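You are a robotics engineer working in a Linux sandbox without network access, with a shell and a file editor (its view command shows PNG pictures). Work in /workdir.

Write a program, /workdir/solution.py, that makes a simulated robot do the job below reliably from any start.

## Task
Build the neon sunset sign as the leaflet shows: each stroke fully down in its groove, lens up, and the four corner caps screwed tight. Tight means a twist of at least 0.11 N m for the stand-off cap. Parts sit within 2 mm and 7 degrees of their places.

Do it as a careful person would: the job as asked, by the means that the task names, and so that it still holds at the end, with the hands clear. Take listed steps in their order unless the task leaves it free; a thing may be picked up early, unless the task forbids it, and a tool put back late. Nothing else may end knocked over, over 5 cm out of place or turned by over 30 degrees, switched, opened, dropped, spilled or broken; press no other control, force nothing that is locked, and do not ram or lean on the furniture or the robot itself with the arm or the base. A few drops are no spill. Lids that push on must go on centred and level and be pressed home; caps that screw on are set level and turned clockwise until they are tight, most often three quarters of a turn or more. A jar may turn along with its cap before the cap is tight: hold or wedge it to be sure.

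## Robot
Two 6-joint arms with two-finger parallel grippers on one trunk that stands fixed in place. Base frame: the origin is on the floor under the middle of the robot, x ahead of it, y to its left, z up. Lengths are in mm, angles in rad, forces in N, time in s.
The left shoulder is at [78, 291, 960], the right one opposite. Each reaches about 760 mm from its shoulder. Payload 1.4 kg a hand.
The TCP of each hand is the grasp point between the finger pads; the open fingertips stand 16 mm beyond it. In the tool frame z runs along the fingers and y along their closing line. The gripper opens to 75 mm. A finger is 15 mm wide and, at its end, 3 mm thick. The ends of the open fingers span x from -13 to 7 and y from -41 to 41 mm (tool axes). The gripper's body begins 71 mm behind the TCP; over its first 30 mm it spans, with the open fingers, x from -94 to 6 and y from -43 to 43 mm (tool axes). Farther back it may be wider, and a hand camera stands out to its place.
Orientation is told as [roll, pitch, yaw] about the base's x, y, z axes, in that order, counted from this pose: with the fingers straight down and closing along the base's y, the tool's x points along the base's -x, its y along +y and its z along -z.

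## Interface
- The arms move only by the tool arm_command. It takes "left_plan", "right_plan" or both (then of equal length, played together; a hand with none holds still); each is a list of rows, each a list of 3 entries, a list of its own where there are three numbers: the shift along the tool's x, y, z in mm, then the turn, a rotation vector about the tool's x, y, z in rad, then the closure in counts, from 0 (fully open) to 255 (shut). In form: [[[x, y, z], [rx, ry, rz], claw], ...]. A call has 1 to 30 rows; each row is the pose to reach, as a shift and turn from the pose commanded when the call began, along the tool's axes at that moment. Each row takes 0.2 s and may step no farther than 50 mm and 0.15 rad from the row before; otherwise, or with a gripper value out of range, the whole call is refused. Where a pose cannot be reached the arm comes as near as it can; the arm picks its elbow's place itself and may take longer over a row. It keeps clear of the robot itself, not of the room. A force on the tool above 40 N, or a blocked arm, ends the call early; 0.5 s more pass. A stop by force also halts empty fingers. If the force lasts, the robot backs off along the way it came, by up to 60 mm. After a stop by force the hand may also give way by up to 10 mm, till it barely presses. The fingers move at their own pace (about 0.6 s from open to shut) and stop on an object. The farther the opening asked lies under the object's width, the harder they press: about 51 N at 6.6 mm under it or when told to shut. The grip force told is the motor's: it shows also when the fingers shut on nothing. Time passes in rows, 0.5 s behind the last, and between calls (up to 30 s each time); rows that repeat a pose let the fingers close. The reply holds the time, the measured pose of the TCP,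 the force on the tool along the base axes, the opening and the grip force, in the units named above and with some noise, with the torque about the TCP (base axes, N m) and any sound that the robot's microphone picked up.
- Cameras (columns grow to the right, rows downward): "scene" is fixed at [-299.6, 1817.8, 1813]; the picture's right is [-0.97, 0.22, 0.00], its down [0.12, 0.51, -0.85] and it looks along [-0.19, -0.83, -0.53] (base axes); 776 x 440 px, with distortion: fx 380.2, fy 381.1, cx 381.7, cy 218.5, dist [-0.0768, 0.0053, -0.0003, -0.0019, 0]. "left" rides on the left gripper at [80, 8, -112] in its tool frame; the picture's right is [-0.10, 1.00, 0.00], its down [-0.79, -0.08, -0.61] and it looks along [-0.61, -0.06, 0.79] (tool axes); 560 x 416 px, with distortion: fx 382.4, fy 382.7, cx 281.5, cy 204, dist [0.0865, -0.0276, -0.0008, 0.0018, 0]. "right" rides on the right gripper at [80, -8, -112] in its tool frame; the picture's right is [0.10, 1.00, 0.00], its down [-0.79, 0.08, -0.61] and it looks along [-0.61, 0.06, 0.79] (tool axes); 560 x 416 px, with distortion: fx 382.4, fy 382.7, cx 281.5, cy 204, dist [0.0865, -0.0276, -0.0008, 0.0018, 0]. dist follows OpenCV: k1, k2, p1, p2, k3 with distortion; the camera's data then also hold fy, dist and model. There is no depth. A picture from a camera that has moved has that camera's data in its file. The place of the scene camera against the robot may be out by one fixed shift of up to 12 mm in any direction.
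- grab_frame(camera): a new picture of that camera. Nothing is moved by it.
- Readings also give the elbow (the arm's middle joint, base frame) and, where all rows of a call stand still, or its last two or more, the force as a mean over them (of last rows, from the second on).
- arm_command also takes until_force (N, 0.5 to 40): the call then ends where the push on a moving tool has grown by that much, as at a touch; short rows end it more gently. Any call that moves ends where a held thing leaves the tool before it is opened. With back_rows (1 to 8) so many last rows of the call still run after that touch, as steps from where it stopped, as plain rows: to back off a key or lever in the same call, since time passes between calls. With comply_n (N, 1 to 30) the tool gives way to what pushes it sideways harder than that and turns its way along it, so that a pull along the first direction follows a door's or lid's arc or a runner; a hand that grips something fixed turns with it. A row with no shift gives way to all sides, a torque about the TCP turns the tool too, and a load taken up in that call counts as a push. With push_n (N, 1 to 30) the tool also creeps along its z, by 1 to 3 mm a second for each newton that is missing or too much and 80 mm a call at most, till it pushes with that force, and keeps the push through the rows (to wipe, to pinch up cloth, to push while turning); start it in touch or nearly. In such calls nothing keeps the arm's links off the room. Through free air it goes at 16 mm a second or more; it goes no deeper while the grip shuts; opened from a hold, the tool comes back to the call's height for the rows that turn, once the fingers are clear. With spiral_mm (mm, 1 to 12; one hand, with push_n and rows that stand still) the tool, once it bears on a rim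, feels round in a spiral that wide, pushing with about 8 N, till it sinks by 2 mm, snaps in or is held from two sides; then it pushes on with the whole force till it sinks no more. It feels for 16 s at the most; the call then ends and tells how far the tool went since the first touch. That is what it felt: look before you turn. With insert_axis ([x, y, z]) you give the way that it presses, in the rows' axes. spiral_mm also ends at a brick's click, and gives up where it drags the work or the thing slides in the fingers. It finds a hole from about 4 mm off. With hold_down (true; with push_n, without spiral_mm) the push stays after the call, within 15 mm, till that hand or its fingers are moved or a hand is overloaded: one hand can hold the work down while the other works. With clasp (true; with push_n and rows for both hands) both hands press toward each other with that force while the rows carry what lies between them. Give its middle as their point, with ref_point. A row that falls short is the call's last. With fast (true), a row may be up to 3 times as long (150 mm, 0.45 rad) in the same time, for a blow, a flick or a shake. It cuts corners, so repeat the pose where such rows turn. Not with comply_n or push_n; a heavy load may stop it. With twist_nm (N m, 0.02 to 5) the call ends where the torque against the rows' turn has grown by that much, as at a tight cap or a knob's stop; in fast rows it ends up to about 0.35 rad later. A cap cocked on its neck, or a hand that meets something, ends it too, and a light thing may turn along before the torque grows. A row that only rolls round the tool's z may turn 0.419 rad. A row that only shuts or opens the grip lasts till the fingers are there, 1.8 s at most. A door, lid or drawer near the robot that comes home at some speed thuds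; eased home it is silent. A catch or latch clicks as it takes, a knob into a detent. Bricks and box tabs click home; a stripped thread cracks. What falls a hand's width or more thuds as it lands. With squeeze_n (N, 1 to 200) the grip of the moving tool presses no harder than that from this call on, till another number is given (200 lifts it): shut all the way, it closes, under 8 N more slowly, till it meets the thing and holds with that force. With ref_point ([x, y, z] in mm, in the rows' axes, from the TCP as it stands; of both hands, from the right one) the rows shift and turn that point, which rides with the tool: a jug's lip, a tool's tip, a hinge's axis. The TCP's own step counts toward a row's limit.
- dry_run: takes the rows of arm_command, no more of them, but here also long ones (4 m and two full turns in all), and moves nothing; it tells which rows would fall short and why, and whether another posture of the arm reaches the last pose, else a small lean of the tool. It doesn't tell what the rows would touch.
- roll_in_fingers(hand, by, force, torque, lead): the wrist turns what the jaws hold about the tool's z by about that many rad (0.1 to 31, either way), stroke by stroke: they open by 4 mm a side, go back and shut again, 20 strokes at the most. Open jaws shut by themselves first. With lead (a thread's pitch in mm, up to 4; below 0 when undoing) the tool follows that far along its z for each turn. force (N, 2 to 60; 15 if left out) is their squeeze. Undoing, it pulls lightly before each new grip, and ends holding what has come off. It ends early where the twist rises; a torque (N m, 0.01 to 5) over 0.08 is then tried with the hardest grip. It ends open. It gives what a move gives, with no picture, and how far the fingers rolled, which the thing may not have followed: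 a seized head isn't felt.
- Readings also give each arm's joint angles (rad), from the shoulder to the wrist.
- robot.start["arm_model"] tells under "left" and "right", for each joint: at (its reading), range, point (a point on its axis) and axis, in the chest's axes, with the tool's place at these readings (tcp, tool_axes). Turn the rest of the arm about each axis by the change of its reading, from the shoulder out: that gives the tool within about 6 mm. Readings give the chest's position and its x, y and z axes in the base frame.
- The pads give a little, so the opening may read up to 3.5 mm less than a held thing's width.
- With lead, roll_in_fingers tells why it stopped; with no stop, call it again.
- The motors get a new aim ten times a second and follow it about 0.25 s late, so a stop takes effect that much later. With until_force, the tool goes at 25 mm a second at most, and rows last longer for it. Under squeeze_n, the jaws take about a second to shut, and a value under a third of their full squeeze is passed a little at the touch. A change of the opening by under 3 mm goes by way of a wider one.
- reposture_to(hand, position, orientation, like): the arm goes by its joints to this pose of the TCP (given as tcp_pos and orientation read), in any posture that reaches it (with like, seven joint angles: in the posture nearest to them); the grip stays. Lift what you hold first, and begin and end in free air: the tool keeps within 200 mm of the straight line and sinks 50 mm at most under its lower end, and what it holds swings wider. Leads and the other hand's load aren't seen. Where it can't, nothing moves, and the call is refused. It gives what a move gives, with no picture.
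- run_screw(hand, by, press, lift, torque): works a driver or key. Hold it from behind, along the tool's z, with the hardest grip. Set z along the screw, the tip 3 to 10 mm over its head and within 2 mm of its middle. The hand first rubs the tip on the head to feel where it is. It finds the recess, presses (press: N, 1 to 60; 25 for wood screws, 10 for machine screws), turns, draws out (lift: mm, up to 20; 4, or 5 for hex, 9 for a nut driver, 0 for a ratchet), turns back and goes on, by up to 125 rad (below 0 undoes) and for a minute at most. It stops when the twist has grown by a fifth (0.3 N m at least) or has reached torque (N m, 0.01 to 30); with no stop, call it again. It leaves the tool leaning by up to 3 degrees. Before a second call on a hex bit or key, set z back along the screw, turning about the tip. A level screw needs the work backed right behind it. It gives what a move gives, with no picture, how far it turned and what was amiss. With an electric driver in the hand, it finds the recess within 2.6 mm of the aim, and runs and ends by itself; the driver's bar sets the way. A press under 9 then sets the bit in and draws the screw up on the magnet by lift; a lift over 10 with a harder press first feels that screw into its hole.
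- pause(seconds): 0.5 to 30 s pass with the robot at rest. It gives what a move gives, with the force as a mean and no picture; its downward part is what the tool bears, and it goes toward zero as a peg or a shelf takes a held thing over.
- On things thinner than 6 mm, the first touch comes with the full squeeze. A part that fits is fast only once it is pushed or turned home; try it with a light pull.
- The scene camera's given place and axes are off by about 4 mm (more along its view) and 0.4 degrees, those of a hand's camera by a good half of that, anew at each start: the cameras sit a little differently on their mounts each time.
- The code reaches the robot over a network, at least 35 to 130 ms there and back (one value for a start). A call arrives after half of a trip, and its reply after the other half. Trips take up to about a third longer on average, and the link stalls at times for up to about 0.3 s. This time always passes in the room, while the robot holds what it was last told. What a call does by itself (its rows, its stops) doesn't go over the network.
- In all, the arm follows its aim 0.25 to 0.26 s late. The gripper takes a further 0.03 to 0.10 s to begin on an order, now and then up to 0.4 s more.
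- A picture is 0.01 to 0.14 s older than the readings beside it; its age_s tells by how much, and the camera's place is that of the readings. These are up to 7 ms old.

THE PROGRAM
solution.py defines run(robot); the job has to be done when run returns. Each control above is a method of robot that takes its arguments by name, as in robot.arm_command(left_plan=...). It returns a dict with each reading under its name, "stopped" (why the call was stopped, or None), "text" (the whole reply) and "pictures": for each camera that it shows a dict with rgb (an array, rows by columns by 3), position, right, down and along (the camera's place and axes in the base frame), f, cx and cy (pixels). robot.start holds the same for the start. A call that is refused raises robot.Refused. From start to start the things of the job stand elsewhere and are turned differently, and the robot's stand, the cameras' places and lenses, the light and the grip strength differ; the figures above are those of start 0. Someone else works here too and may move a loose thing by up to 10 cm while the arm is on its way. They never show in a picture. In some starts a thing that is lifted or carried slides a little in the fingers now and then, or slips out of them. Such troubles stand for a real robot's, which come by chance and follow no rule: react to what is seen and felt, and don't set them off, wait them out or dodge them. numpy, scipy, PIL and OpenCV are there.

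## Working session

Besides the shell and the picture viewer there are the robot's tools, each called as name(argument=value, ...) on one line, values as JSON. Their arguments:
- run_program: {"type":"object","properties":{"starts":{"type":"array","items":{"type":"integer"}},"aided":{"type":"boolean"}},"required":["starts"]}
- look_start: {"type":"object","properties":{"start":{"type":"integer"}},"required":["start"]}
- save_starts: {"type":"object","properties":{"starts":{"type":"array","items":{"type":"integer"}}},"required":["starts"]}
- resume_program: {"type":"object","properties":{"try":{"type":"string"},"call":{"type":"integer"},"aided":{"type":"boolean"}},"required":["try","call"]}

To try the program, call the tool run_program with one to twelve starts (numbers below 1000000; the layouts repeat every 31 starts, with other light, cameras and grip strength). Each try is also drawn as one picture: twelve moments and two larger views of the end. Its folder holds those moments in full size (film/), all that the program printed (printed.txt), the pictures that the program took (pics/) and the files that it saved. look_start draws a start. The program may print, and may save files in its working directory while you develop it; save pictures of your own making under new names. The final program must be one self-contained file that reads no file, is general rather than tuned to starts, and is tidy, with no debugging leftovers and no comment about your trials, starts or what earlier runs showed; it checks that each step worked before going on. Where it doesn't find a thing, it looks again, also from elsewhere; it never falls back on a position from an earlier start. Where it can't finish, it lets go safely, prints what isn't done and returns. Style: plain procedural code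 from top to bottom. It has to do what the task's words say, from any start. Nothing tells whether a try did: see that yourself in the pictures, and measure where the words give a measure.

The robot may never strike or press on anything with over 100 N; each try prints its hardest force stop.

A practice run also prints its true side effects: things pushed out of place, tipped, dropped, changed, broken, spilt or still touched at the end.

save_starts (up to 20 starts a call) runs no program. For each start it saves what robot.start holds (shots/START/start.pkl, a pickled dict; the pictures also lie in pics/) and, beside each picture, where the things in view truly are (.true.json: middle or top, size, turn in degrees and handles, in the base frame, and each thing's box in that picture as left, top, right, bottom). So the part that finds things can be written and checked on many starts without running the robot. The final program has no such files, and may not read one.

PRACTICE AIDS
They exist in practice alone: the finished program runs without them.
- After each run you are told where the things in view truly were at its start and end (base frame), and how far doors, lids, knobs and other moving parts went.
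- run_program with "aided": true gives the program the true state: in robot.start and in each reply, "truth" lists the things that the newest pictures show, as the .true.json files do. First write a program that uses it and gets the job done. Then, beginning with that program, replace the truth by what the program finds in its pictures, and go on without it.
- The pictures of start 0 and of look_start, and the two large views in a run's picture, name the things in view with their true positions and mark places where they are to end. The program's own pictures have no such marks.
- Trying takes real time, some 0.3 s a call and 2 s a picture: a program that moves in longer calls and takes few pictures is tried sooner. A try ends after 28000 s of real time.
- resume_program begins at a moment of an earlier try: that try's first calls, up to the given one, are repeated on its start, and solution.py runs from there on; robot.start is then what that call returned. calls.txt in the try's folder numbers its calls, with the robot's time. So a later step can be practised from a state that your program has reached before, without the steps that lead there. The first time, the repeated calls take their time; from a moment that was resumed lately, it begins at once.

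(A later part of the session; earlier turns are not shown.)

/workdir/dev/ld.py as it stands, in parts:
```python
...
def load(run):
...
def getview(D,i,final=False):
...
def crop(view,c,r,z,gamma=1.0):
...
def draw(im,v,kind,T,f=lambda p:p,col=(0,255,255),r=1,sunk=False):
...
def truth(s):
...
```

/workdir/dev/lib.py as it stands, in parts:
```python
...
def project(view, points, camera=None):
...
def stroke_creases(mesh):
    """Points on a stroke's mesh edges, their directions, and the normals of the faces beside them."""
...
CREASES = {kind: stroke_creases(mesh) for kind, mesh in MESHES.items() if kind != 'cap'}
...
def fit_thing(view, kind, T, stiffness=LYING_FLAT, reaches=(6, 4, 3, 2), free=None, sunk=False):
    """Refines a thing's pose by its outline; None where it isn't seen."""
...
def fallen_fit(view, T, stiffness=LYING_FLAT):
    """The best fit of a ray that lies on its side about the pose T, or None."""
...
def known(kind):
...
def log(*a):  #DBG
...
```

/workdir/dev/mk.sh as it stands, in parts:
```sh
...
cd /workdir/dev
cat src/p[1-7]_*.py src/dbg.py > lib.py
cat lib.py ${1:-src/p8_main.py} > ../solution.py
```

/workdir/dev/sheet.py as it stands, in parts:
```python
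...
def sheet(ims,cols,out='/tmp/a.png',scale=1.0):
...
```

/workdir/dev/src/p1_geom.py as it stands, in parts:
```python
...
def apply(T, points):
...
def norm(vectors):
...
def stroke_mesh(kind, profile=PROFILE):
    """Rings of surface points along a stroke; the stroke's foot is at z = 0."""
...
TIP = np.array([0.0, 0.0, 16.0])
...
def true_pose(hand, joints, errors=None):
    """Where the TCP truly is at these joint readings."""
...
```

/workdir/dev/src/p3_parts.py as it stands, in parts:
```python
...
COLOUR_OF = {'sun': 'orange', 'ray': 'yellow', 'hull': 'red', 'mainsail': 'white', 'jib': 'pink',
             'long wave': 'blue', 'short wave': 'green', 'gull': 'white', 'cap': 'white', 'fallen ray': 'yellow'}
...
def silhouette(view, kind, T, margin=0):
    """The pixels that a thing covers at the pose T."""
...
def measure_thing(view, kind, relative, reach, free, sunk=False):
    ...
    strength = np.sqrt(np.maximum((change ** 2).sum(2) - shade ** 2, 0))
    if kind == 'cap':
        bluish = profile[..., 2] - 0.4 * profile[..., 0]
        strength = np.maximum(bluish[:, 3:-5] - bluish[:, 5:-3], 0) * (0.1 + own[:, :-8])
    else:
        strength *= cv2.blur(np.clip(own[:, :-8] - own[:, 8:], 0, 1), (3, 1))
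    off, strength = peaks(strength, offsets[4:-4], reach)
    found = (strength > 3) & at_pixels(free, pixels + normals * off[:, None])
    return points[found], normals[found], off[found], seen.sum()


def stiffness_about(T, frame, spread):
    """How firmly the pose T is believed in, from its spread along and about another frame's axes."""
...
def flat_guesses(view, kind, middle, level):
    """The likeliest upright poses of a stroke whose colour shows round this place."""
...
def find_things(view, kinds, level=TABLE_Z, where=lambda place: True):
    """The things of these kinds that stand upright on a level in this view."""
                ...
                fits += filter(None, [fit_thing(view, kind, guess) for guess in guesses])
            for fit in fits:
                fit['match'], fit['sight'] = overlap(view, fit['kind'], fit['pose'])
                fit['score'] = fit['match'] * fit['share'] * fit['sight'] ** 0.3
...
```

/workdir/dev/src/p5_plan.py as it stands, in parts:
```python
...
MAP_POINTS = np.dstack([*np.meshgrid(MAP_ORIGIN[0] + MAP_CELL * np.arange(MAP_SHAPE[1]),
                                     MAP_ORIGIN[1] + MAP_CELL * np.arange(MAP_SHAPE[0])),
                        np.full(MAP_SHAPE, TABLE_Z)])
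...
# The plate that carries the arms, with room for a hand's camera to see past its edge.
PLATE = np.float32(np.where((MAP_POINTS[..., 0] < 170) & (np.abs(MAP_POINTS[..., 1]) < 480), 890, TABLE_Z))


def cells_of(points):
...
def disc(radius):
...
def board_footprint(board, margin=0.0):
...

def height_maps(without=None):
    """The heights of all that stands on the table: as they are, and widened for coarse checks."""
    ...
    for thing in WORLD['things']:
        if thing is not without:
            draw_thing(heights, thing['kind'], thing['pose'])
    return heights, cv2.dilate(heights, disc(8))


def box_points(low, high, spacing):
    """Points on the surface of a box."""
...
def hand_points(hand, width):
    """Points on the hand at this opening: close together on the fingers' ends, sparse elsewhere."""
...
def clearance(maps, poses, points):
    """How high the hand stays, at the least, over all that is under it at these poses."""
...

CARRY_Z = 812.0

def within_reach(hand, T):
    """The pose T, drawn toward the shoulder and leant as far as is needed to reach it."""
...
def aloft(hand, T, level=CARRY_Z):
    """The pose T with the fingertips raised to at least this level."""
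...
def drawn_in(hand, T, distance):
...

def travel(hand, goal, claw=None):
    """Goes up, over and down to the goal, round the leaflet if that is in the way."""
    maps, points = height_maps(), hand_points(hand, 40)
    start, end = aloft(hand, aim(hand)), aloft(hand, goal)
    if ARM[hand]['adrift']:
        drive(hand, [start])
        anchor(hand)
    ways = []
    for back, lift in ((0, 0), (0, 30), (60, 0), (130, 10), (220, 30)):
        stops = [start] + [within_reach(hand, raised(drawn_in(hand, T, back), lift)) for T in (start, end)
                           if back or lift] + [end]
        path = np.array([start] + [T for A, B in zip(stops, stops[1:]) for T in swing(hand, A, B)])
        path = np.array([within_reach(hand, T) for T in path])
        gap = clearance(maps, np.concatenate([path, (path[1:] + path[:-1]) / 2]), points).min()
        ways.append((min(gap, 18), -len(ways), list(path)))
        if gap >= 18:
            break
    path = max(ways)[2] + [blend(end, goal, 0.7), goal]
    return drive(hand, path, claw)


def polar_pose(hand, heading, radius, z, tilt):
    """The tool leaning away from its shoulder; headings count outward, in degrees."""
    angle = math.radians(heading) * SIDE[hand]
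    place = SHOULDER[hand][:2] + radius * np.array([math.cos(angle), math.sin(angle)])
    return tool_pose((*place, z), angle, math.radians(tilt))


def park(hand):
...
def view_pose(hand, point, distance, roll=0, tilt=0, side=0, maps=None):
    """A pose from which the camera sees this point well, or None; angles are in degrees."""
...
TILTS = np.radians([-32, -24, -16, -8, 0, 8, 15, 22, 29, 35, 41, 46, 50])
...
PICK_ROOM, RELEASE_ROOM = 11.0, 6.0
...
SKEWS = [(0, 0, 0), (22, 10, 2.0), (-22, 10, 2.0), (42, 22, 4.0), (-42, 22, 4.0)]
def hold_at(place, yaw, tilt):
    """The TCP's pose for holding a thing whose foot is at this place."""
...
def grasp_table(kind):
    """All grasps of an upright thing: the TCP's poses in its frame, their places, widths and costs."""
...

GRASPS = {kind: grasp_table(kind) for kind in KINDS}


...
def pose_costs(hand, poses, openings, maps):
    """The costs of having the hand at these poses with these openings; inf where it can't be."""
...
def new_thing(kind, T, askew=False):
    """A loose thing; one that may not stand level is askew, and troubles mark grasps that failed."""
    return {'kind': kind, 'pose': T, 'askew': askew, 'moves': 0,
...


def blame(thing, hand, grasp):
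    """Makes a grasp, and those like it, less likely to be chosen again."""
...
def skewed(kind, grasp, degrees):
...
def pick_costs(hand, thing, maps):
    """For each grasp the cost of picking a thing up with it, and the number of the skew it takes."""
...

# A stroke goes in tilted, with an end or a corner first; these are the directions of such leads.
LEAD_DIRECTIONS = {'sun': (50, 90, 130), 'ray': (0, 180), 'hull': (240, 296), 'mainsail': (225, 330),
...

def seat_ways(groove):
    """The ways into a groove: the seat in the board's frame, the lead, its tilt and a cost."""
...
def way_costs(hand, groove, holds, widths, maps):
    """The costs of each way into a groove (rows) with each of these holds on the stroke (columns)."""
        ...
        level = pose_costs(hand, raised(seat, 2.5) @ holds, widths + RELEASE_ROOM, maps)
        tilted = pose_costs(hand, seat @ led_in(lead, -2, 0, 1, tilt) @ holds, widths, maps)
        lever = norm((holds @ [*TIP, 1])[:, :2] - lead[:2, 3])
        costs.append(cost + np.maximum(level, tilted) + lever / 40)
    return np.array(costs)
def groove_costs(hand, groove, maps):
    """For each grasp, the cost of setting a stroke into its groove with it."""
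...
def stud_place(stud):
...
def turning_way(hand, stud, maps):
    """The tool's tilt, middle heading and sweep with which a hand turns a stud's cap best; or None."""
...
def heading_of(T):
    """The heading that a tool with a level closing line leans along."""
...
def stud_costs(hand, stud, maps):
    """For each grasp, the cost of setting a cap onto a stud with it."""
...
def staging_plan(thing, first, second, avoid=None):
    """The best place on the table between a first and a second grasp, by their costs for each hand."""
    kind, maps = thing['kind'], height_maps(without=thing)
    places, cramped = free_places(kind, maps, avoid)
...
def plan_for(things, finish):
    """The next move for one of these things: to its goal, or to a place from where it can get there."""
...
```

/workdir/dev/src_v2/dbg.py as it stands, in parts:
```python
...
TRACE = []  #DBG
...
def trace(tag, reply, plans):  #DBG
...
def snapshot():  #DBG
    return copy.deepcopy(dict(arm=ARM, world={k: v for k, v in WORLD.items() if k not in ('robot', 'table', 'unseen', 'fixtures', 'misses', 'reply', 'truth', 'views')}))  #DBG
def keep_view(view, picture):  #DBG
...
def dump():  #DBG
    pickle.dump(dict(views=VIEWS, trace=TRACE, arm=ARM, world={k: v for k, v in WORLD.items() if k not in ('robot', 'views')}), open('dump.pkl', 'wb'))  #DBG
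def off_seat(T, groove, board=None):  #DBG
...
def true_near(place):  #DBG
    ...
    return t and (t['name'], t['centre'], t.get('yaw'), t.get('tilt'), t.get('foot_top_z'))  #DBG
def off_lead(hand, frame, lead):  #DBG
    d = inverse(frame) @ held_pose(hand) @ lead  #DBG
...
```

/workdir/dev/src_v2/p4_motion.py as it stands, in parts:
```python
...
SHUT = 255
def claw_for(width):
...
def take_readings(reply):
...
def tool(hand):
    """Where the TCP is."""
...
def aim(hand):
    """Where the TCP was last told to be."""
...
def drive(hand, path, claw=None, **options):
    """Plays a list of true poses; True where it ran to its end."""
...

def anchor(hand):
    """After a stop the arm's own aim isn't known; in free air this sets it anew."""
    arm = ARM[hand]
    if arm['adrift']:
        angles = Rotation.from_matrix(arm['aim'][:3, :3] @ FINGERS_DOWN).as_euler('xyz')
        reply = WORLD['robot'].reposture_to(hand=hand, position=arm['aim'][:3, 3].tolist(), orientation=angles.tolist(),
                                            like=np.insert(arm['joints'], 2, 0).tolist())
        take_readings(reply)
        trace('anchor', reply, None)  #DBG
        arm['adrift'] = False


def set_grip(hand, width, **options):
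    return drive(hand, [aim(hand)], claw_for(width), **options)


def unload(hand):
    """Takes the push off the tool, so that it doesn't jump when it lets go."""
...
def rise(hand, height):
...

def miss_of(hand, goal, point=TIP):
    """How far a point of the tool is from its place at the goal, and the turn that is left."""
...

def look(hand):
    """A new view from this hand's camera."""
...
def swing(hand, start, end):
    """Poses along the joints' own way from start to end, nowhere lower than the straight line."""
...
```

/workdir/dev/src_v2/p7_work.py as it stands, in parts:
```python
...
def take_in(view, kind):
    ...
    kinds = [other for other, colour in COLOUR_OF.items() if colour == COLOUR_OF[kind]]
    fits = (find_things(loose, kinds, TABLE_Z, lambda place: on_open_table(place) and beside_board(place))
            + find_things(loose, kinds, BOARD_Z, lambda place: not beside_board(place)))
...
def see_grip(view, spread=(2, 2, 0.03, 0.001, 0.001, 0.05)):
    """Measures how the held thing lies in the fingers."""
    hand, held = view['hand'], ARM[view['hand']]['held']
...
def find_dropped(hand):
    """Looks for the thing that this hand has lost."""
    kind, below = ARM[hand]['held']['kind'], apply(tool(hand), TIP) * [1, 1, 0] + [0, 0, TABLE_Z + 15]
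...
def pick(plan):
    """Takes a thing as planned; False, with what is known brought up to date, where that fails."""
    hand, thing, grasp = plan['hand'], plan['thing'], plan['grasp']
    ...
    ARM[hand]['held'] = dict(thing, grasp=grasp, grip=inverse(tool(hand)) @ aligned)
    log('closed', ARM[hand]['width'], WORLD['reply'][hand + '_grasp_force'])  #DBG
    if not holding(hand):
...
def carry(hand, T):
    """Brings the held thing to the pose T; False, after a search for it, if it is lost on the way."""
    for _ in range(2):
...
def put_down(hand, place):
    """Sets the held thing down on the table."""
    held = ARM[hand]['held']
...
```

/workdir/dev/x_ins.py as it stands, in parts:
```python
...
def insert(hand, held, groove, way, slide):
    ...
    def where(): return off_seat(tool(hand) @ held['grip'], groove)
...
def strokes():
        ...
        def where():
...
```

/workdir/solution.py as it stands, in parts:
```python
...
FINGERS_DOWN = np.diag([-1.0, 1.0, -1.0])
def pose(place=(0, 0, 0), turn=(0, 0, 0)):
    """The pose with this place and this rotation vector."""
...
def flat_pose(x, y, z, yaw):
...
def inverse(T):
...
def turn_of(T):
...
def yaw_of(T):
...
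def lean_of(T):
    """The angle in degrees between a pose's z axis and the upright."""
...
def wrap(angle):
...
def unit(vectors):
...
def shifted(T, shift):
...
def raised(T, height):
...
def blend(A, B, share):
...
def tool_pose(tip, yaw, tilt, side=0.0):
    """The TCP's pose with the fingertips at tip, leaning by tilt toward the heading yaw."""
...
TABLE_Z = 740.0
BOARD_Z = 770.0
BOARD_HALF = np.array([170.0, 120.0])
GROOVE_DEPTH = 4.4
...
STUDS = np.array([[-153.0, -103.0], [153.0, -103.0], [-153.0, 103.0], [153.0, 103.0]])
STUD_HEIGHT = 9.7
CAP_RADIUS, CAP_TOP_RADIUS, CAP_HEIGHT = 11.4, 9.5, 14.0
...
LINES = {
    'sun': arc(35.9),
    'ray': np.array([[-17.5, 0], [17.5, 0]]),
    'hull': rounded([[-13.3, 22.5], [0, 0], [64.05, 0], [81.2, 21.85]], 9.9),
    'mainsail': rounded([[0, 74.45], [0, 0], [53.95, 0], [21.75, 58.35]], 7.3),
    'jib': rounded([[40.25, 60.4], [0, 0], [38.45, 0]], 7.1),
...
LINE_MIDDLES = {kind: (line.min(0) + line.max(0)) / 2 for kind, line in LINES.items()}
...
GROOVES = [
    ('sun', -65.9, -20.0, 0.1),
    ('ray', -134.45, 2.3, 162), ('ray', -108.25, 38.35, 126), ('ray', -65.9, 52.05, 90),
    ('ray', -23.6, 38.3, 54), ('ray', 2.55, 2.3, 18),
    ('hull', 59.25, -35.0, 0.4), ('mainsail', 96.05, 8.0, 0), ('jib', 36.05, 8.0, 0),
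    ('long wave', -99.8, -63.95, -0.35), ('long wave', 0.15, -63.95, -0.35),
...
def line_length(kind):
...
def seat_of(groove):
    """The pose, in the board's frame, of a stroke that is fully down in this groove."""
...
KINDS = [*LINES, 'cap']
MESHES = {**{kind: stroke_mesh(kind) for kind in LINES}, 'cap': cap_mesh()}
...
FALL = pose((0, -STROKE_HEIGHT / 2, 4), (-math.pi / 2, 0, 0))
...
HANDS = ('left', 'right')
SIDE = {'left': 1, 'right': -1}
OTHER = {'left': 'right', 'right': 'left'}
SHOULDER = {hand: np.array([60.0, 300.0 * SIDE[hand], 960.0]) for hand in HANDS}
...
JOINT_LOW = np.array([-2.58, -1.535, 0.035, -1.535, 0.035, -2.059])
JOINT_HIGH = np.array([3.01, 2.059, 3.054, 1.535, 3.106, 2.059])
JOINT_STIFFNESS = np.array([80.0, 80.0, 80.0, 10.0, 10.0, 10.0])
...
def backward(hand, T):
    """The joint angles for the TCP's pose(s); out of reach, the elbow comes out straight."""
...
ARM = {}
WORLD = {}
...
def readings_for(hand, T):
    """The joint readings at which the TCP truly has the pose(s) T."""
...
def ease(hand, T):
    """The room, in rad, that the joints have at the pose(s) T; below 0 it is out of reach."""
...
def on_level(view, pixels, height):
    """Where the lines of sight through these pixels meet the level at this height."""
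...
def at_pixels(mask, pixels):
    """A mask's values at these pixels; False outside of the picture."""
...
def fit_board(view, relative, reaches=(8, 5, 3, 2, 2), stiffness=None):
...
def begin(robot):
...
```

```bash
cd /workdir/dev; cat > t.py <<'E'
from ld import *
S=lambda z:np.diag(1/np.square([30,30,z,0.003,0.003,1.0]))
D=load('016_start6'); ims=[]
for i in (55,56):
    v=getview(D,i); T=min(known('ray'),key=lambda t:norm(t['pose'][:2,3]-[728,-333]))['pose']
    for z in (0.05,1,5):
        f=fit_thing(v,'ray',T,S(z),(10,7,5,3,2)); print(i,z,f['pose'][:3,3].round(1),round(f['miss'],2),f['share'])
    im,g=crop(v,project(v,apply(f['pose'],[0,0,7])),(30,42),6,0.7); draw(im,v,'ray',f['pose'],g,(255,0,0),1.5); ims.append(im)
v=getview(D,54); f=fallen_fit(v,known('ray')[-1]['pose'] if 0 else min(known('ray'),key=lambda t:norm(t['pose'][:2,3]-[620,302]))['pose'],S(1))
im,g=crop(v,project(v,apply(f['pose'],[0,0,4])),(30,42),6,0.7); draw(im,v,'fallen ray',f['pose'],g,(255,0,0),1.5); ims.append(im)
sheet(ims,3,scale=1)
E
python t.py
```

```text
55 0.05 [ 728.5 -332.6  740. ] 0.4 0.92
55 1 [ 728.4 -332.7  740.1] 0.41 0.92
55 5 [ 728.2 -332.7  740.2] 0.41 0.92
56 0.05 [ 722.4 -334.5  740. ] 0.89 0.5
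56 1 [ 726.2 -333.4  738.4] 0.73 0.66
56 5 [ 729.1 -332.   737.1] 0.74 0.64
```

View /tmp/a.png

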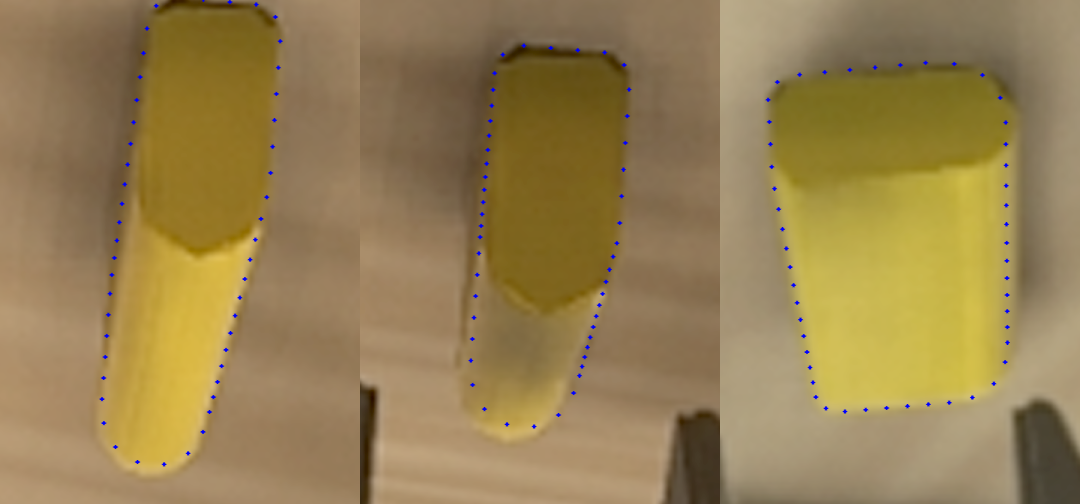

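```bash
cd /workdir/dev; cat > t.py <<'E'
from ld import *
import collections
c=collections.Counter()
for s in range(31):
    for t in truth(s):
        if 'ray' in t['name'] or 'board' in t['name'] or 'cap' in t['name']: c[(t['name'],str(t.get('size')),t['centre'][2],str(t.get('foot_top_z')))]+=1
for k,n in c.items(): print(k,n)
# close views of loose upright rays: which profile fits best
cases=[]
for run in ('016_start7','016_start6','016_start4','016_start2','016_start0','016_start5'):
    D=load(run)
    for l in open(D['dir']+'/log.txt'):
        m=re.match(r'\[\d+ c\d+ v(\d+)\]\s+refit ray',l)
        if m and int(m[1])<len(D['files']):
            v=getview(D,int(m[1])); tip=apply(true_pose(v['hand'],v['joints']),TIP)
            T=min(known('ray'),key=lambda t:norm(t['pose'][:3,3]-tip))['pose']
            f=fit_thing(v,'ray',T,np.diag(1/np.square([30,30,3,0.003,0.003,1.0])),(10,7,5,3,2))
            if f and f['share']>0.6: cases.append((v,f['pose']))
print(len(cases))
def trial(top):
    P=np.array([[3.2,0],[4,1.3]]+top+[[-x,z] for x,z in top[-2::-1]]+[[-4,1.3],[-3.2,0]])
    CREASES['ray']=stroke_creases(stroke_mesh('ray',P))
    F=[fit_thing(v,'ray',T,np.diag(1/np.square([30,30,5,0.003,0.003,1.0])),(3,2,2)) for v,T in cases]
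    print(top,'miss %.3f'%np.mean([f['miss'] for f in F]),'z %.2f sd %.2f'%(np.mean([f['pose'][2,3]-740 for f in F]),np.std([f['pose'][2,3] for f in F])))
for H in (15,15.4,15.8):
    trial([[4,H-4],[3.46,H-2],[2,H-0.54],[0,H]]); trial([[4,H-4],[3.46,H-2],[0,H]]); trial([[4,H-4],[2.83,H-1.17],[0,H]]); trial([[4,H-3],[2.83,H-0.9],[0,H]]); trial([[4,H-5],[2.83,H-1.5],[0,H]])
E
python t.py
```

```text
('grooved backboard', '[340.0, 240.0, 40.0]', 760.0, '[740.0, 780.0]') 31
('neon ray', '[34.0, 8.0, 15.0]', 748.0, '[740.0, 755.0]') 132
('stand-off cap', '[23.0, 23.0, 14.0]', 747.0, '[740.0, 754.0]') 17
59
[[4, 11], [3.46, 13], [2, 14.46], [0, 15]] miss 0.374 z -0.21 sd 0.98
[[4, 11], [3.46, 13], [0, 15]] miss 0.395 z 0.33 sd 0.99
[[4, 11], [2.83, 13.83], [0, 15]] miss 0.375 z 0.20 sd 1.02
[[4, 12], [2.83, 14.1], [0, 15]] miss 0.402 z -0.58 sd 1.03
[[4, 10], [2.83, 13.5], [0, 15]] miss 0.373 z 0.85 sd 1.02
[[4, 11.4], [3.46, 13.4], [2, 14.86], [0, 15.4]] miss 0.361 z -1.03 sd 1.10
[[4, 11.4], [3.46, 13.4], [0, 15.4]] miss 0.382 z -0.40 sd 1.04
[[4, 11.4], [2.83, 14.23], [0, 15.4]] miss 0.362 z -0.65 sd 1.09
[[4, 12.4], [2.83, 14.5], [0, 15.4]] miss 0.398 z -1.40 sd 1.12
[[4, 10.4], [2.83, 13.9], [0, 15.4]] miss 0.356 z 0.00 sd 1.05
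[[4, 11.8], [3.46, 13.8], [2, 15.260000000000002], [0, 15.8]] miss 0.350 z -1.87 sd 1.23
[[4, 11.8], [3.46, 13.8], [0, 15.8]] miss 0.370 z -1.22 sd 1.13
[[4, 11.8], [2.83, 14.63], [0, 15.8]] miss 0.360 z -1.52 sd 1.16
[[4, 12.8], [2.83, 14.9], [0, 15.8]] miss 0.393 z -2.20 sd 1.09
[[4, 10.8], [2.83, 14.3], [0, 15.8]] miss 0.345 z -0.87 sd 1.16
```

```bash
cd /workdir/dev; python - <<'E'
def sub(f,a,b):
    s=open(f).read(); assert s.count(a)==1,(f,a,s.count(a)); open(f,'w').write(s.replace(a,b))
def between(f,a,b,new):
    s=open(f).read(); i=s.index(a); j=s.index(b,i) if b else len(s); open(f,'w').write(s[:i]+new+s[j:])
m='src/p4_motion.py'
between(m,"def miss_of","def look(",'''def lag_of(hand):
    """How far the joints' aims lie beyond the joints."""
    return backward(hand, ARM[hand]['aim']) - ARM[hand]['joints']


def pushing(hand, T, point, force, lag):
    """The aim at which the soft arm, with its tool held at the pose T, pushes with a force at a point."""
    joints = readings_for(hand, T)
    local = inverse(true_pose(hand, joints)) @ [*point, 1]
    levers = (true_pose(hand, joints + 0.001 * np.eye(6)) @ local)[:, :3] - point
    joints = joints + lag + levers @ force / JOINT_STIFFNESS
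    return true_pose(hand, np.clip(joints, JOINT_LOW + 0.01, JOINT_HIGH - 0.01))


def miss_of(hand, goal):
    """How far the fingertips are from their place at the goal, and the turn that is left."""
    now = tool(hand)
    return apply(goal, TIP) - apply(now, TIP), turn_of(goal @ inverse(now))


def settle(hand, goal, level, height, turn=0.02, tries=6):
    """Creeps up to a pose until it is within these distances of it, sideways and in height."""
    for attempt in range(tries + 1):
        shift, twist = miss_of(hand, goal)
        log('  settle', shift, np.degrees(twist))  #DBG
        beside = norm(shift[:2]) > level or norm(twist) > turn
        if attempt == tries or not beside and abs(shift[2]) < height:
            return not beside and abs(shift[2]) < height
        # Small corrections to the side would upset the height, through the joints' friction.
        end = goal if beside or norm(shift) > 8 else raised(tool(hand), shift[2])
        start, end = aim(hand), pushing(hand, end, end[:3, 3], np.zeros(3), lag_of(hand))
        shares = (0.35, 0.62, 0.82, 0.94, 1) if norm(shift) > 8 else (0.5, 0.85, 1)
        if not drive(hand, [blend(start, end, share) for share in shares]):
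            return False


''')
between(m,"def anchor","def set_grip",'''def anchor(hand):
    """After a stop the arm's own aim isn't known; in free air this sets it anew."""
    arm, robot = ARM[hand], WORLD['robot']
    if arm['adrift']:
        angles = Rotation.from_matrix(arm['aim'][:3, :3] @ FINGERS_DOWN).as_euler('xyz')
        try:
            reply = robot.reposture_to(hand=hand, position=arm['aim'][:3, 3].tolist(), orientation=angles.tolist(),
                                       like=np.insert(arm['joints'], 2, 0).tolist())
        except robot.Refused:
            log('REFUSED anchor')  #DBG
            return
        take_readings(reply)
        trace('anchor', reply, None)  #DBG
        arm['adrift'] = False


''')
p='src/p5_plan.py'
sub(p,"""PLATE = np.float32(np.where((MAP_POINTS[..., 0] < 170) & (np.abs(MAP_POINTS[..., 1]) < 480), 890, TABLE_Z))
""","""PLATE = np.float32(np.where((MAP_POINTS[..., 0] < 188) & (np.abs(MAP_POINTS[..., 1]) < 440),
                            np.where(MAP_POINTS[..., 0] < 170, 890, 840), TABLE_Z))
""")
sub(p,"def height_maps(without=None):","def height_maps(without=()):")
sub(p,"        if thing is not without:\n","        if not any(thing is other for other in without):\n")
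sub(p,"height_maps(without=thing)","height_maps(without=[thing])")
sub(p,"CARRY_Z = 812.0","CARRY_Z = 816.0")
between(p,"def travel","def polar_pose",'''def travel(hand, goal, claw=None):
    """Goes up, over and down to the goal, round the leaflet if that is in the way."""
    maps, (fine, coarse), held = height_maps(), hand_points(hand, 40), ARM[hand]['held']
    if held:
        fine = np.vstack([fine, apply(held['grip'], MESHES[held['kind']][::2, ::5].reshape(-1, 3))])
    wide = cv2.dilate(maps[1], disc(18))
    start, end = aloft(hand, aim(hand)), aloft(hand, goal)
    if ARM[hand]['adrift']:
        drive(hand, [start])
        anchor(hand)
    ways = []
    for back, lift in ((0, 0), (0, 30), (60, 0), (130, 10), (220, 30)):
        stops = [start] + [within_reach(hand, raised(drawn_in(hand, T, back), lift)) for T in (start, end)
                           if back or lift] + [end]
        path = np.array([start] + [T for A, B in zip(stops, stops[1:]) for T in swing(hand, A, B)])
        path = np.array([within_reach(hand, T) for T in path])
        poses = np.concatenate([path, (path[1:] + path[:-1]) / 2])
        risk = (np.clip(12 - clearance((wide, wide), poses, (fine, coarse)), 0, 30).sum()
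                + 20 * np.clip(8 - clearance(maps, poses, (fine, coarse)), 0, 30).sum())
        ways.append((risk + 15 * len(ways), len(ways), list(path)))
        if min(ways)[0] < 15 * len(ways):
            break
    return drive(hand, min(ways)[2] + [blend(end, goal, 0.7), goal], claw)


''')
sub(p,"""GRASPS = {kind: grasp_table(kind) for kind in KINDS}
""",'''def righting_table():
    """The end-to-end grasps of a fallen ray from which the wrist can turn it upright."""
    holds = [hold_at((0, 0, -2.4), side * math.pi / 2, math.radians(tilt))
             for side, tilt in ((1, -32), (1, -25), (-1, 46), (-1, 42))]
    return {'pose': np.array(holds), 'place': np.zeros((4, 3)), 'width': np.full(4, line_length('ray') - 1),
            'cost': np.array([0, 2.0, 1.0, 2.5])}


GRASPS = {**{kind: grasp_table(kind) for kind in KINDS}, 'fallen ray': righting_table()}
''')
between(p,"# A stroke goes in tilted","def seat_ways",'''# A stroke goes in tilted, one end first: the ends that may lead, each with the direction that dips.
LEAD_DIRECTIONS = {'sun': ((0, 240), (-1, 300), (0, 220), (-1, 320)), 'ray': ((0, 180), (-1, 0)),
                   'hull': ((0, 120), (-1, 52), (0, 145), (-1, 25)), 'mainsail': ((0, 120), (0, 100)),
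                   'jib': ((0, 56), (-1, -35), (0, 85), (-1, -50)),
                   'long wave': ((0, 170), (-1, -10)), 'short wave': ((0, 170), (-1, -10)),
                   'gull': ((0, 143), (-1, 37), (0, 165), (-1, 15))}
LEAD_TILTS = [(math.radians(9), 0.0), (math.radians(5.5), 2.0), (math.radians(13), 0.3)]
# The lead first comes down on the rim: so far short of the groove's end, and so far beside it.
TOUCH_DOWN = (-3.0, 4.5)


def lead_of(kind, end, degrees):
    """A stroke's end as a frame whose x points out of it, and in that frame the axis that it tilts about."""
    line = MESHES[kind][:, 5, :2]
    yaw = math.atan2(*(line[end] - line[-2 if end else 1])[::-1])
    slant = math.radians(degrees) - yaw
    return {'frame': flat_pose(*line[end], 0, yaw), 'axis': np.array([-math.sin(slant), math.cos(slant), 0]),
            'degrees': degrees,  #DBG
            }


LEADS = {kind: [lead_of(kind, *entry) for entry in entries] for kind, entries in LEAD_DIRECTIONS.items()}


def led_in(lead, place, tilt, yaw=0.0):
    """A stroke's pose, in its seat's frame, with its lead at a place counted from the groove's mouth."""
    return (lead['frame'] @ pose(np.add(place, (0, 0, GROOVE_DEPTH)), (0, 0, yaw)) @ pose(turn=tilt * lead['axis'])
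            @ inverse(lead['frame']))


''')
sub(p,"""        tilted = pose_costs(hand, seat @ led_in(lead, -2, 0, 1, tilt) @ holds, widths, maps)
        lever = norm((holds @ [*TIP, 1])[:, :2] - lead[:2, 3])
""","""        tilted = pose_costs(hand, seat @ led_in(lead, (-3, 2, 0), tilt) @ holds, widths + 4, maps)
        lever = norm((holds @ [*TIP, 1])[:, :2] - lead['frame'][:2, 3])
""")
E
rm src/p7_work.py
cat > src/p7_a_look.py <<'E'

# ---------------------------------------------------------------- looking again

def known(kind):
    return [thing for thing in WORLD['things'] if thing['kind'] == kind]


def forget(thing):
    WORLD['things'] = [other for other in WORLD['things'] if other is not thing]


def nearer_hand(point):
    return min(HANDS, key=lambda hand: norm(point - SHOULDER[hand]))


def visit(hand, T):
    """A view from this pose, with the other arm out of the way."""
    park(OTHER[hand])
    travel(hand, T, SHUT)
    return look(hand)


def views_of(point, distance, first=None):
    """Views of a point, one after the other, from ever other sides."""
    first = first or nearer_hand(point)
    for hand, roll, tilt in ((first, 0, 0), (first, 60, 10), (OTHER[first], 0, 10), (first, -60, 10)):
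        T = view_pose(hand, point, distance, roll * SIDE[hand], tilt)
        if T is not None:
            yield visit(hand, T)


def close_views(hand, T, degrees):
    """Close views of a thing at the pose T from about these directions in its frame, then from farther off."""
    maps, poses = height_maps(), []
    for off in np.radians([0, 25, -25, 50, -50]):
        for yaw in yaw_of(T) + np.radians(degrees) + off:
            for tilt in np.radians([15, 25, 33]):
                at = tool_pose(T[:3, 3] + [-12 * math.cos(yaw), -12 * math.sin(yaw), 62], yaw, tilt)
                if ease(hand, at) > 0.03 and clearance(maps, at, hand_points(hand, 50)) > 15:
                    poses.append((3 * abs(off) + norm(turn_of(inverse(tool(hand)) @ at)), yaw, at))
                    break
    while poses:
        _, yaw, at = min(poses, key=lambda entry: entry[0])
        poses = [entry for entry in poses if abs(wrap(entry[1] - yaw)) > 0.6]
        park(OTHER[hand])
        travel(hand, at, claw_for(50))
        yield look(hand)
    yield from views_of(T[:3, 3], 220)


def loose_pixels(view):
    """The free pixels less those of the strokes and caps that are in place."""
    board, mask = WORLD['board'], view['free'].copy()
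    for groove in WORLD['filled']:
        mask[silhouette(view, GROOVES[groove][0], board @ seat_of(groove), 3) > 0] = 0
    for stud in WORLD['capped']:
        mask[silhouette(view, 'cap', pose(stud_place(stud) + [0, 0, 2]), 5) > 0] = 0
    return mask


def without_grooves(view, mask):
    """A mask less the empty grooves, whose floors look like white strokes."""
    mask = mask.copy()
    for groove, (kind, *_) in enumerate(GROOVES):
        pixels = project(view, apply(WORLD['board'] @ seat_of(groove), MESHES[kind][:, [1, 9]] + [0, 0, 1]))
        if groove not in WORLD['filled'] and at_pixels(view['free'], pixels).any():
            cv2.polylines(mask, [np.int32(pixels[:, 0]), np.int32(pixels[:, 1])], False, 0, 3)
            cv2.fillPoly(mask, [np.int32(np.vstack([pixels[:, 0], pixels[::-1, 1]]))], 0)
    return mask


def take_in(view, kind):
    """Notes a thing of this kind that the view shows and that isn't known yet; True if there is one."""
    mask, beside_board = loose_pixels(view), off_board(view)
    loose = dict(view, free=without_grooves(view, mask) if COLOUR_OF[kind] == 'white' else mask)
    kinds = [other for other, colour in COLOUR_OF.items() if colour == COLOUR_OF[kind]]
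    wanted = kinds if COLOUR_OF[kind] == 'yellow' else [kind]
    fits = (find_things(loose, kinds, TABLE_Z, lambda place: on_open_table(place) and beside_board(place))
            + find_things(loose, kinds, BOARD_Z, lambda place: not beside_board(place)))
    log('  take_in', kind, [(f['kind'], f['pose'][:3, 3].round().tolist(), round(float(f['score']), 2)) for f in fits])  #DBG
    new = [fit for fit in fits if fit['kind'] in wanted and fit['score'] > 0.42
           and all(norm((fit['pose'] - thing['pose'])[:2, 3]) > 13 for other in wanted for thing in known(other))]
    if new:
        fit = max(new, key=lambda fit: fit['score'])
        on_board = fit['pose'][2, 3] > TABLE_Z + 15
        WORLD['things'].append(new_thing(fit['kind'], levelled(fit['pose'], BOARD_Z if on_board else TABLE_Z), on_board))
    return bool(new)


def search(kind, near):
    """Looks for a missing thing, first near a place and then all over the table."""
    log('SEARCH', kind, near)  #DBG
    if any(take_in(view, kind) for view in views_of(near, 270)):
        return True
    locate_board()
    poses = [(hand, polar_pose(hand, *spot)) for hand in HANDS for spot in SURVEY]
    poses.sort(key=lambda entry: (entry[0] != nearer_hand(near), norm(entry[1][:2, 3] - near[:2]) // 150))
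    return any(take_in(visit(hand, T), kind) for hand, T in poses)


def see_board(view, near, hidden=0):
    """Measures where the board lies as this hand sees it in this posture; False if it isn't seen."""
    board, about = WORLD['board'], pose((near[0], near[1], BOARD_Z))
    view = dict(view, free=view['free'] & (1 - hidden))
    fit = fit_board(view, inverse(view['camera']) @ board,
                    stiffness=stiffness_about(board, about, (3, 3, 1.0, 0.004, 0.004, 0.02)))
    if fit:  #DBG
        d = inverse(about) @ view['camera'] @ fit['relative'] @ inverse(board) @ about  #DBG
        log('  board', d[:3, 3], np.degrees(turn_of(d)), fit['hits'], fit['share'])  #DBG
    if not fit or fit['hits'] < 30 or fit['share'] < 0.52:
        return False
    WORLD['board'] = view['camera'] @ fit['relative']
    return True


def locate_board(hand=None):
    """Finds the board anew, from views of the whole of it; False if it isn't found."""
    board = WORLD['board']
    for count, view in enumerate(views_of(board[:3, 3], 280, hand)):
        view = dict(view, free=view['free'] & (1 - held_pixels(view)))
        fit = search_board(view, board[:2, 3], 135, yaw_of(board) + np.radians(np.arange(-45, 46, 3)) * (1 + count // 2))
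        T = fit and view['camera'] @ fit['relative']
        log('  locate', fit and (fit['hits'], round(float(fit['share']), 2), T[:3, 3].round(1).tolist(), round(math.degrees(yaw_of(T)), 1), round(lean_of(T), 1)), true_board())  #DBG
        if fit and fit['hits'] > 130 and abs(T[2, 3] - BOARD_Z) < 8 and lean_of(T) < 3:
            WORLD['board'] = levelled(T, BOARD_Z)
            return True
    return False
E
cat > src/p7_b_handle.py <<'E'


# ---------------------------------------------------------------- picking up and putting down

def holding(hand):
    held = ARM[hand]['held']
    return held is not None and -4.5 < ARM[hand]['width'] - GRASPS[held['kind']]['width'][held['grasp']] < 3


def held_pose(hand):
    return tool(hand) @ ARM[hand]['held']['grip']


def held_pixels(view):
    held = ARM[view['hand']]['held']
    return silhouette(view, held['kind'], held_pose(view['hand']), 4) if held else 0


def refit(view, thing, reaches=(10, 7, 5, 3, 2)):
    """Corrects a thing's pose from close by; False if it isn't there as it was thought to be."""
    kind, T = thing['kind'], thing['pose']
    stiffness = np.diag(1 / np.square([30, 30, 1.5 if thing['askew'] else 0.7, 0.003, 0.003, 0.001 if kind == 'cap' else 1.0]))
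    fit = fit_thing(view, kind, T, stiffness, reaches)
    if fit:  #DBG
        log('  refit', kind, (fit['pose'] - T)[:3, 3], math.degrees(wrap(yaw_of(fit['pose']) - yaw_of(T))), fit['hits'], fit['share'], fit['miss'])  #DBG
    if not fit or fit['share'] < 0.35:
        return False
    if kind == 'ray' and fit['miss'] > 0.6:
        fallen = fallen_fit(view, fit['pose'], stiffness)
        if fallen and fallen['miss'] < fit['miss'] - 0.2:
            return False
    thing['pose'] = fit['pose']
    return True


def see_grip(view, spread=(2, 2, 0.03, 0.001, 0.001, 0.05)):
    """Measures how the held thing lies in the fingers."""
    held, at = ARM[view['hand']]['held'], true_pose(view['hand'], view['joints'])
    fit = fit_thing(view, held['kind'], at @ held['grip'], np.diag(1 / np.square(spread)), (7, 5, 3, 2, 2))
    if fit:  #DBG
        d = inverse(at @ held['grip']) @ fit['pose']  #DBG
        log('  grip', d[:3, 3], np.degrees(turn_of(d)), fit['hits'], fit['share'])  #DBG
    if fit and fit['share'] > 0.3:
        held['grip'] = inverse(at) @ fit['pose']
    held['view'] = view


def let_go(hand, room):
    unload(hand)
    set_grip(hand, ARM[hand]['width'] + room)
    ARM[hand]['held'] = None
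    rise(hand, 38)


def find_dropped(hand):
    """Looks for the thing that this hand has lost."""
    kind, below = ARM[hand]['held']['kind'], apply(tool(hand), TIP) * [1, 1, 0] + [0, 0, TABLE_Z + 15]
    log('DROPPED', kind, below, ARM[hand]['width'])  #DBG
    ARM[hand]['held'] = None
    set_grip(hand, ARM[hand]['width'] + PICK_ROOM)
    rise(hand, 30)
    search(kind, below)


def pick(plan):
    """Takes a thing as planned; False, with what is known brought up to date, where that fails."""
    hand, thing, grasp = plan['hand'], plan['thing'], plan['grasp']
    kind, (degrees, wider, _) = thing['kind'], SKEWS[plan['skew']]
    table, hold = GRASPS[kind], skewed(kind, grasp, degrees)
    opening = table['width'][grasp] + PICK_ROOM + wider
    park(OTHER[hand])
    travel(hand, within_reach(hand, raised(thing['pose'] @ hold, 40)), claw_for(opening))
    for height, reaches, allowed in ((40, (10, 7, 5, 3, 2), 12), (15, (6, 4, 3, 2), 5)):
        if height < 40:
            settle(hand, raised(thing['pose'] @ hold, height), 3, 5, 0.03, 2)
        view, expected = look(hand), thing['pose']
        if not refit(view, thing, reaches):
            forget(thing)
            if not take_in(view, kind):
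                search(kind, expected[:3, 3])
            return False
        if norm((thing['pose'] - expected)[:3, 3]) > allowed or abs(wrap(yaw_of(thing['pose']) - yaw_of(expected))) > 0.25:
            return False
    goal = thing['pose'] @ hold
    if settle(hand, goal, 2.2, 1.2, 0.025) or norm(miss_of(hand, goal)[0] * [1, 1, 1.6]) < 4.5:
        set_grip(hand, 0, squeeze_n=200)
    ARM[hand]['held'] = dict(thing, grasp=grasp, grip=inverse(tool(hand)) @ goal @ inverse(table['pose'][grasp]))
    log('closed', ARM[hand]['width'], WORLD['reply'][hand + '_grasp_force'], 'level', thing['pose'][2, 3], 'miss', miss_of(hand, goal)[0])  #DBG
    if not holding(hand):
        blame(thing, hand, grasp)
        let_go(hand, max(4, opening - ARM[hand]['width']))
        return False
    forget(thing)
    see_grip(look(hand), (3 + wider / 4, 3 + wider / 4, 0.03, 0.001, 0.001, 0.08))
    return True


def carry(hand, T):
    """Brings the held thing to the pose T; False, after a search for it, if it is lost on the way."""
    park(OTHER[hand])
    for _ in range(2):
        if travel(hand, within_reach(hand, T @ inverse(ARM[hand]['held']['grip']))) or not holding(hand):
            break
    if not holding(hand):
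        find_dropped(hand)
    return holding(hand)


def put_down(hand, place):
    """Sets the held thing down on the table."""
    held = ARM[hand]['held']
    if not carry(hand, raised(place, 9)):
        return
    see_grip(look(hand))
    goal, lag = place @ inverse(held['grip']), lag_of(hand)
    drive(hand, [pushing(hand, raised(goal, height), apply(goal, TIP), (0, 0, -force), lag)
                 for height, force in ((5, 0), (2, 0), (-1, 0.5), (-3, 1.2), (-3, 1.2))])
    log('DOWN', held['kind'], (held_pose(hand) - place)[:3, 3])  #DBG
    thing = dict(new_thing(held['kind'], levelled(held_pose(hand), TABLE_Z)), moves=held['moves'] + 1, troubles=held['troubles'])
    let_go(hand, PICK_ROOM)
    WORLD['things'].append(thing)


def any_grasp(kind):
    return {hand: GRASPS[kind]['cost'] for hand in HANDS}


def set_aside(hand, onward=None):
    """Puts the held thing on a free place, from where it can be taken by a grasp of low onward cost."""
    held = ARM[hand]['held']
    grasps = np.arange(len(GRASPS[held['kind']]['cost']))
    first = {other: np.where((grasps == held['grasp']) & (other == hand), 0, np.inf) for other in HANDS}
    plan = staging_plan(held, first, onward or any_grasp(held['kind'])) or staging_plan(held, first, first)
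    put_down(hand, plan['place'] if plan else held['pose'])


def move_away(thing, avoid):
    """Takes a thing to a place outside of an area of the map; False if no way to do that is seen."""
    maps = height_maps()
    picks = {hand: pick_costs(hand, thing, maps) for hand in HANDS}
    plan = staging_plan(thing, {hand: picks[hand][0] for hand in HANDS}, any_grasp(thing['kind']), avoid)
    log('AWAY', thing['kind'], thing['pose'][:2, 3], plan and plan['place'][:2, 3])  #DBG
    if plan and pick(dict(plan, thing=thing, skew=picks[plan['hand']][1][plan['grasp']])):
        put_down(plan['hand'], plan['place'])
    return plan is not None


def can_pick(thing, maps):
    return any(np.isfinite(pick_costs(hand, thing, maps)[0]).any() for hand in HANDS)


def stand_up(thing):
    """Takes a fallen ray by its ends and sets it on its foot; False if it can't be taken."""
    flip, for_flip = flat_pose(0, 0, 0, math.pi), 0.0
    stiffness = np.diag(1 / np.square([30, 30, 1.0, 0.003, 0.003, 1.0]))
    for _, view in zip(range(3), close_views(nearer_hand(thing['pose'][:3, 3]), thing['pose'], (0, 180))):
        upright = fit_thing(view, 'ray', thing['pose'], stiffness, (10, 7, 5, 3, 2))
        fits = [fit_thing(view, 'fallen ray', thing['pose'] @ T, stiffness, (10, 7, 5, 3, 2)) for T in (np.eye(4), flip)]
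        log('  fallen', upright and upright['miss'], [fit and fit['miss'] for fit in fits], true_near(thing['pose'][:3, 3]))  #DBG
        if not all(fits) or min(fit['miss'] for fit in fits) > min(0.85, upright['miss'] if upright else 1):
            forget(thing)
            return take_in(view, 'ray') or search('ray', thing['pose'][:3, 3])
        thing['pose'], for_flip = fits[0]['pose'], for_flip + fits[0]['miss'] - fits[1]['miss']
        if abs(for_flip) > 0.25:
            break
    thing['pose'] = thing['pose'] @ (flip if for_flip > 0 else np.eye(4))
    maps = height_maps()
    costs = {hand: pick_costs(hand, thing, maps)[0] for hand in HANDS}
    hand = min(HANDS, key=lambda hand: costs[hand].min())
    log('STAND UP', hand, costs[hand])  #DBG
    if not np.isfinite(costs[hand].min()):
        return False
    if pick({'hand': hand, 'thing': thing, 'grasp': costs[hand].argmin(), 'skew': 0}):
        table, now = GRASPS['ray'], inverse(ARM[hand]['held']['grip'] @ FALL)
        grasp = np.argmin(((table['pose'] - now)[:, :3, :3] ** 2).sum((1, 2)))
        ARM[hand]['held'] = dict(new_thing('ray', levelled(thing['pose'], TABLE_Z)), grasp=grasp, grip=inverse(table['pose'][grasp]))
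        rise(hand, 40)
        set_aside(hand)
    return True


# ---------------------------------------------------------------- raking in what lies too far off

RAKE_STROKE = 75.0
# The jib's corner, with x along its long side and its foot turned back toward y.
HOOK = flat_pose(*-LINE_MIDDLES['jib'], 0, math.atan2(*-LINES['jib'][0][::-1]))


def raking_ways(hand, thing, maps):
    """For each grasp of the jib the cost of hooking it behind a thing, and the jib's pose for that."""
    table, line = GRASPS['jib'], apply(thing['pose'], MESHES[thing['kind']].mean(1)) * [1, 1, 0]
    middle, points = line.mean(0), line[3:-3:2] if len(line) > 8 else line[:1]
    outward = math.atan2(*(middle - SHOULDER[hand])[1::-1])
    entries = [(flat_pose(*point[:2], TABLE_Z + 3, outward + turn) @ pose((0.67 * aside + short, -aside, 0)) @ inverse(HOOK),
                norm(point - middle) / 25 + aside / 30 + short / 30 + abs(turn))
               for point in points for turn in np.radians([-30, -20, -10, 0, 10, 20, 30])
               for aside in (14, 18, 22, 26, 30) for short in (14, 20, 26, 32)]
    poses, penalties = map(np.array, zip(*entries))
    outline = stroke_mesh('jib', np.array([[8.0, 0], [4, 0], [0, 0], [-4, 0], [-8, 0]])).reshape(-1, 3)
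    free = clearance(maps[:1] * 2, poses, (outline, outline + [0, 0, 4])) > 1
    poses, penalties = poses[free], penalties[free]
    costs, places = np.full(len(table['cost']), np.inf), np.zeros(table['pose'].shape)
    holds = inverse(HOOK) @ table['pose']
    for grasp in np.nonzero((holds[:, 0, 3] < -45) & (holds[:, 0, 2] > 0.5) & free.any())[0]:
        total = penalties + pose_costs(hand, poses @ table['pose'][grasp], np.full(len(poses), 12), maps)
        costs[grasp], places[grasp] = total.min(), poses[total.argmin()]
    return costs, places


def rake(thing):
    """Draws a thing nearer, with the loose jib for a hook; False where that can't be done."""
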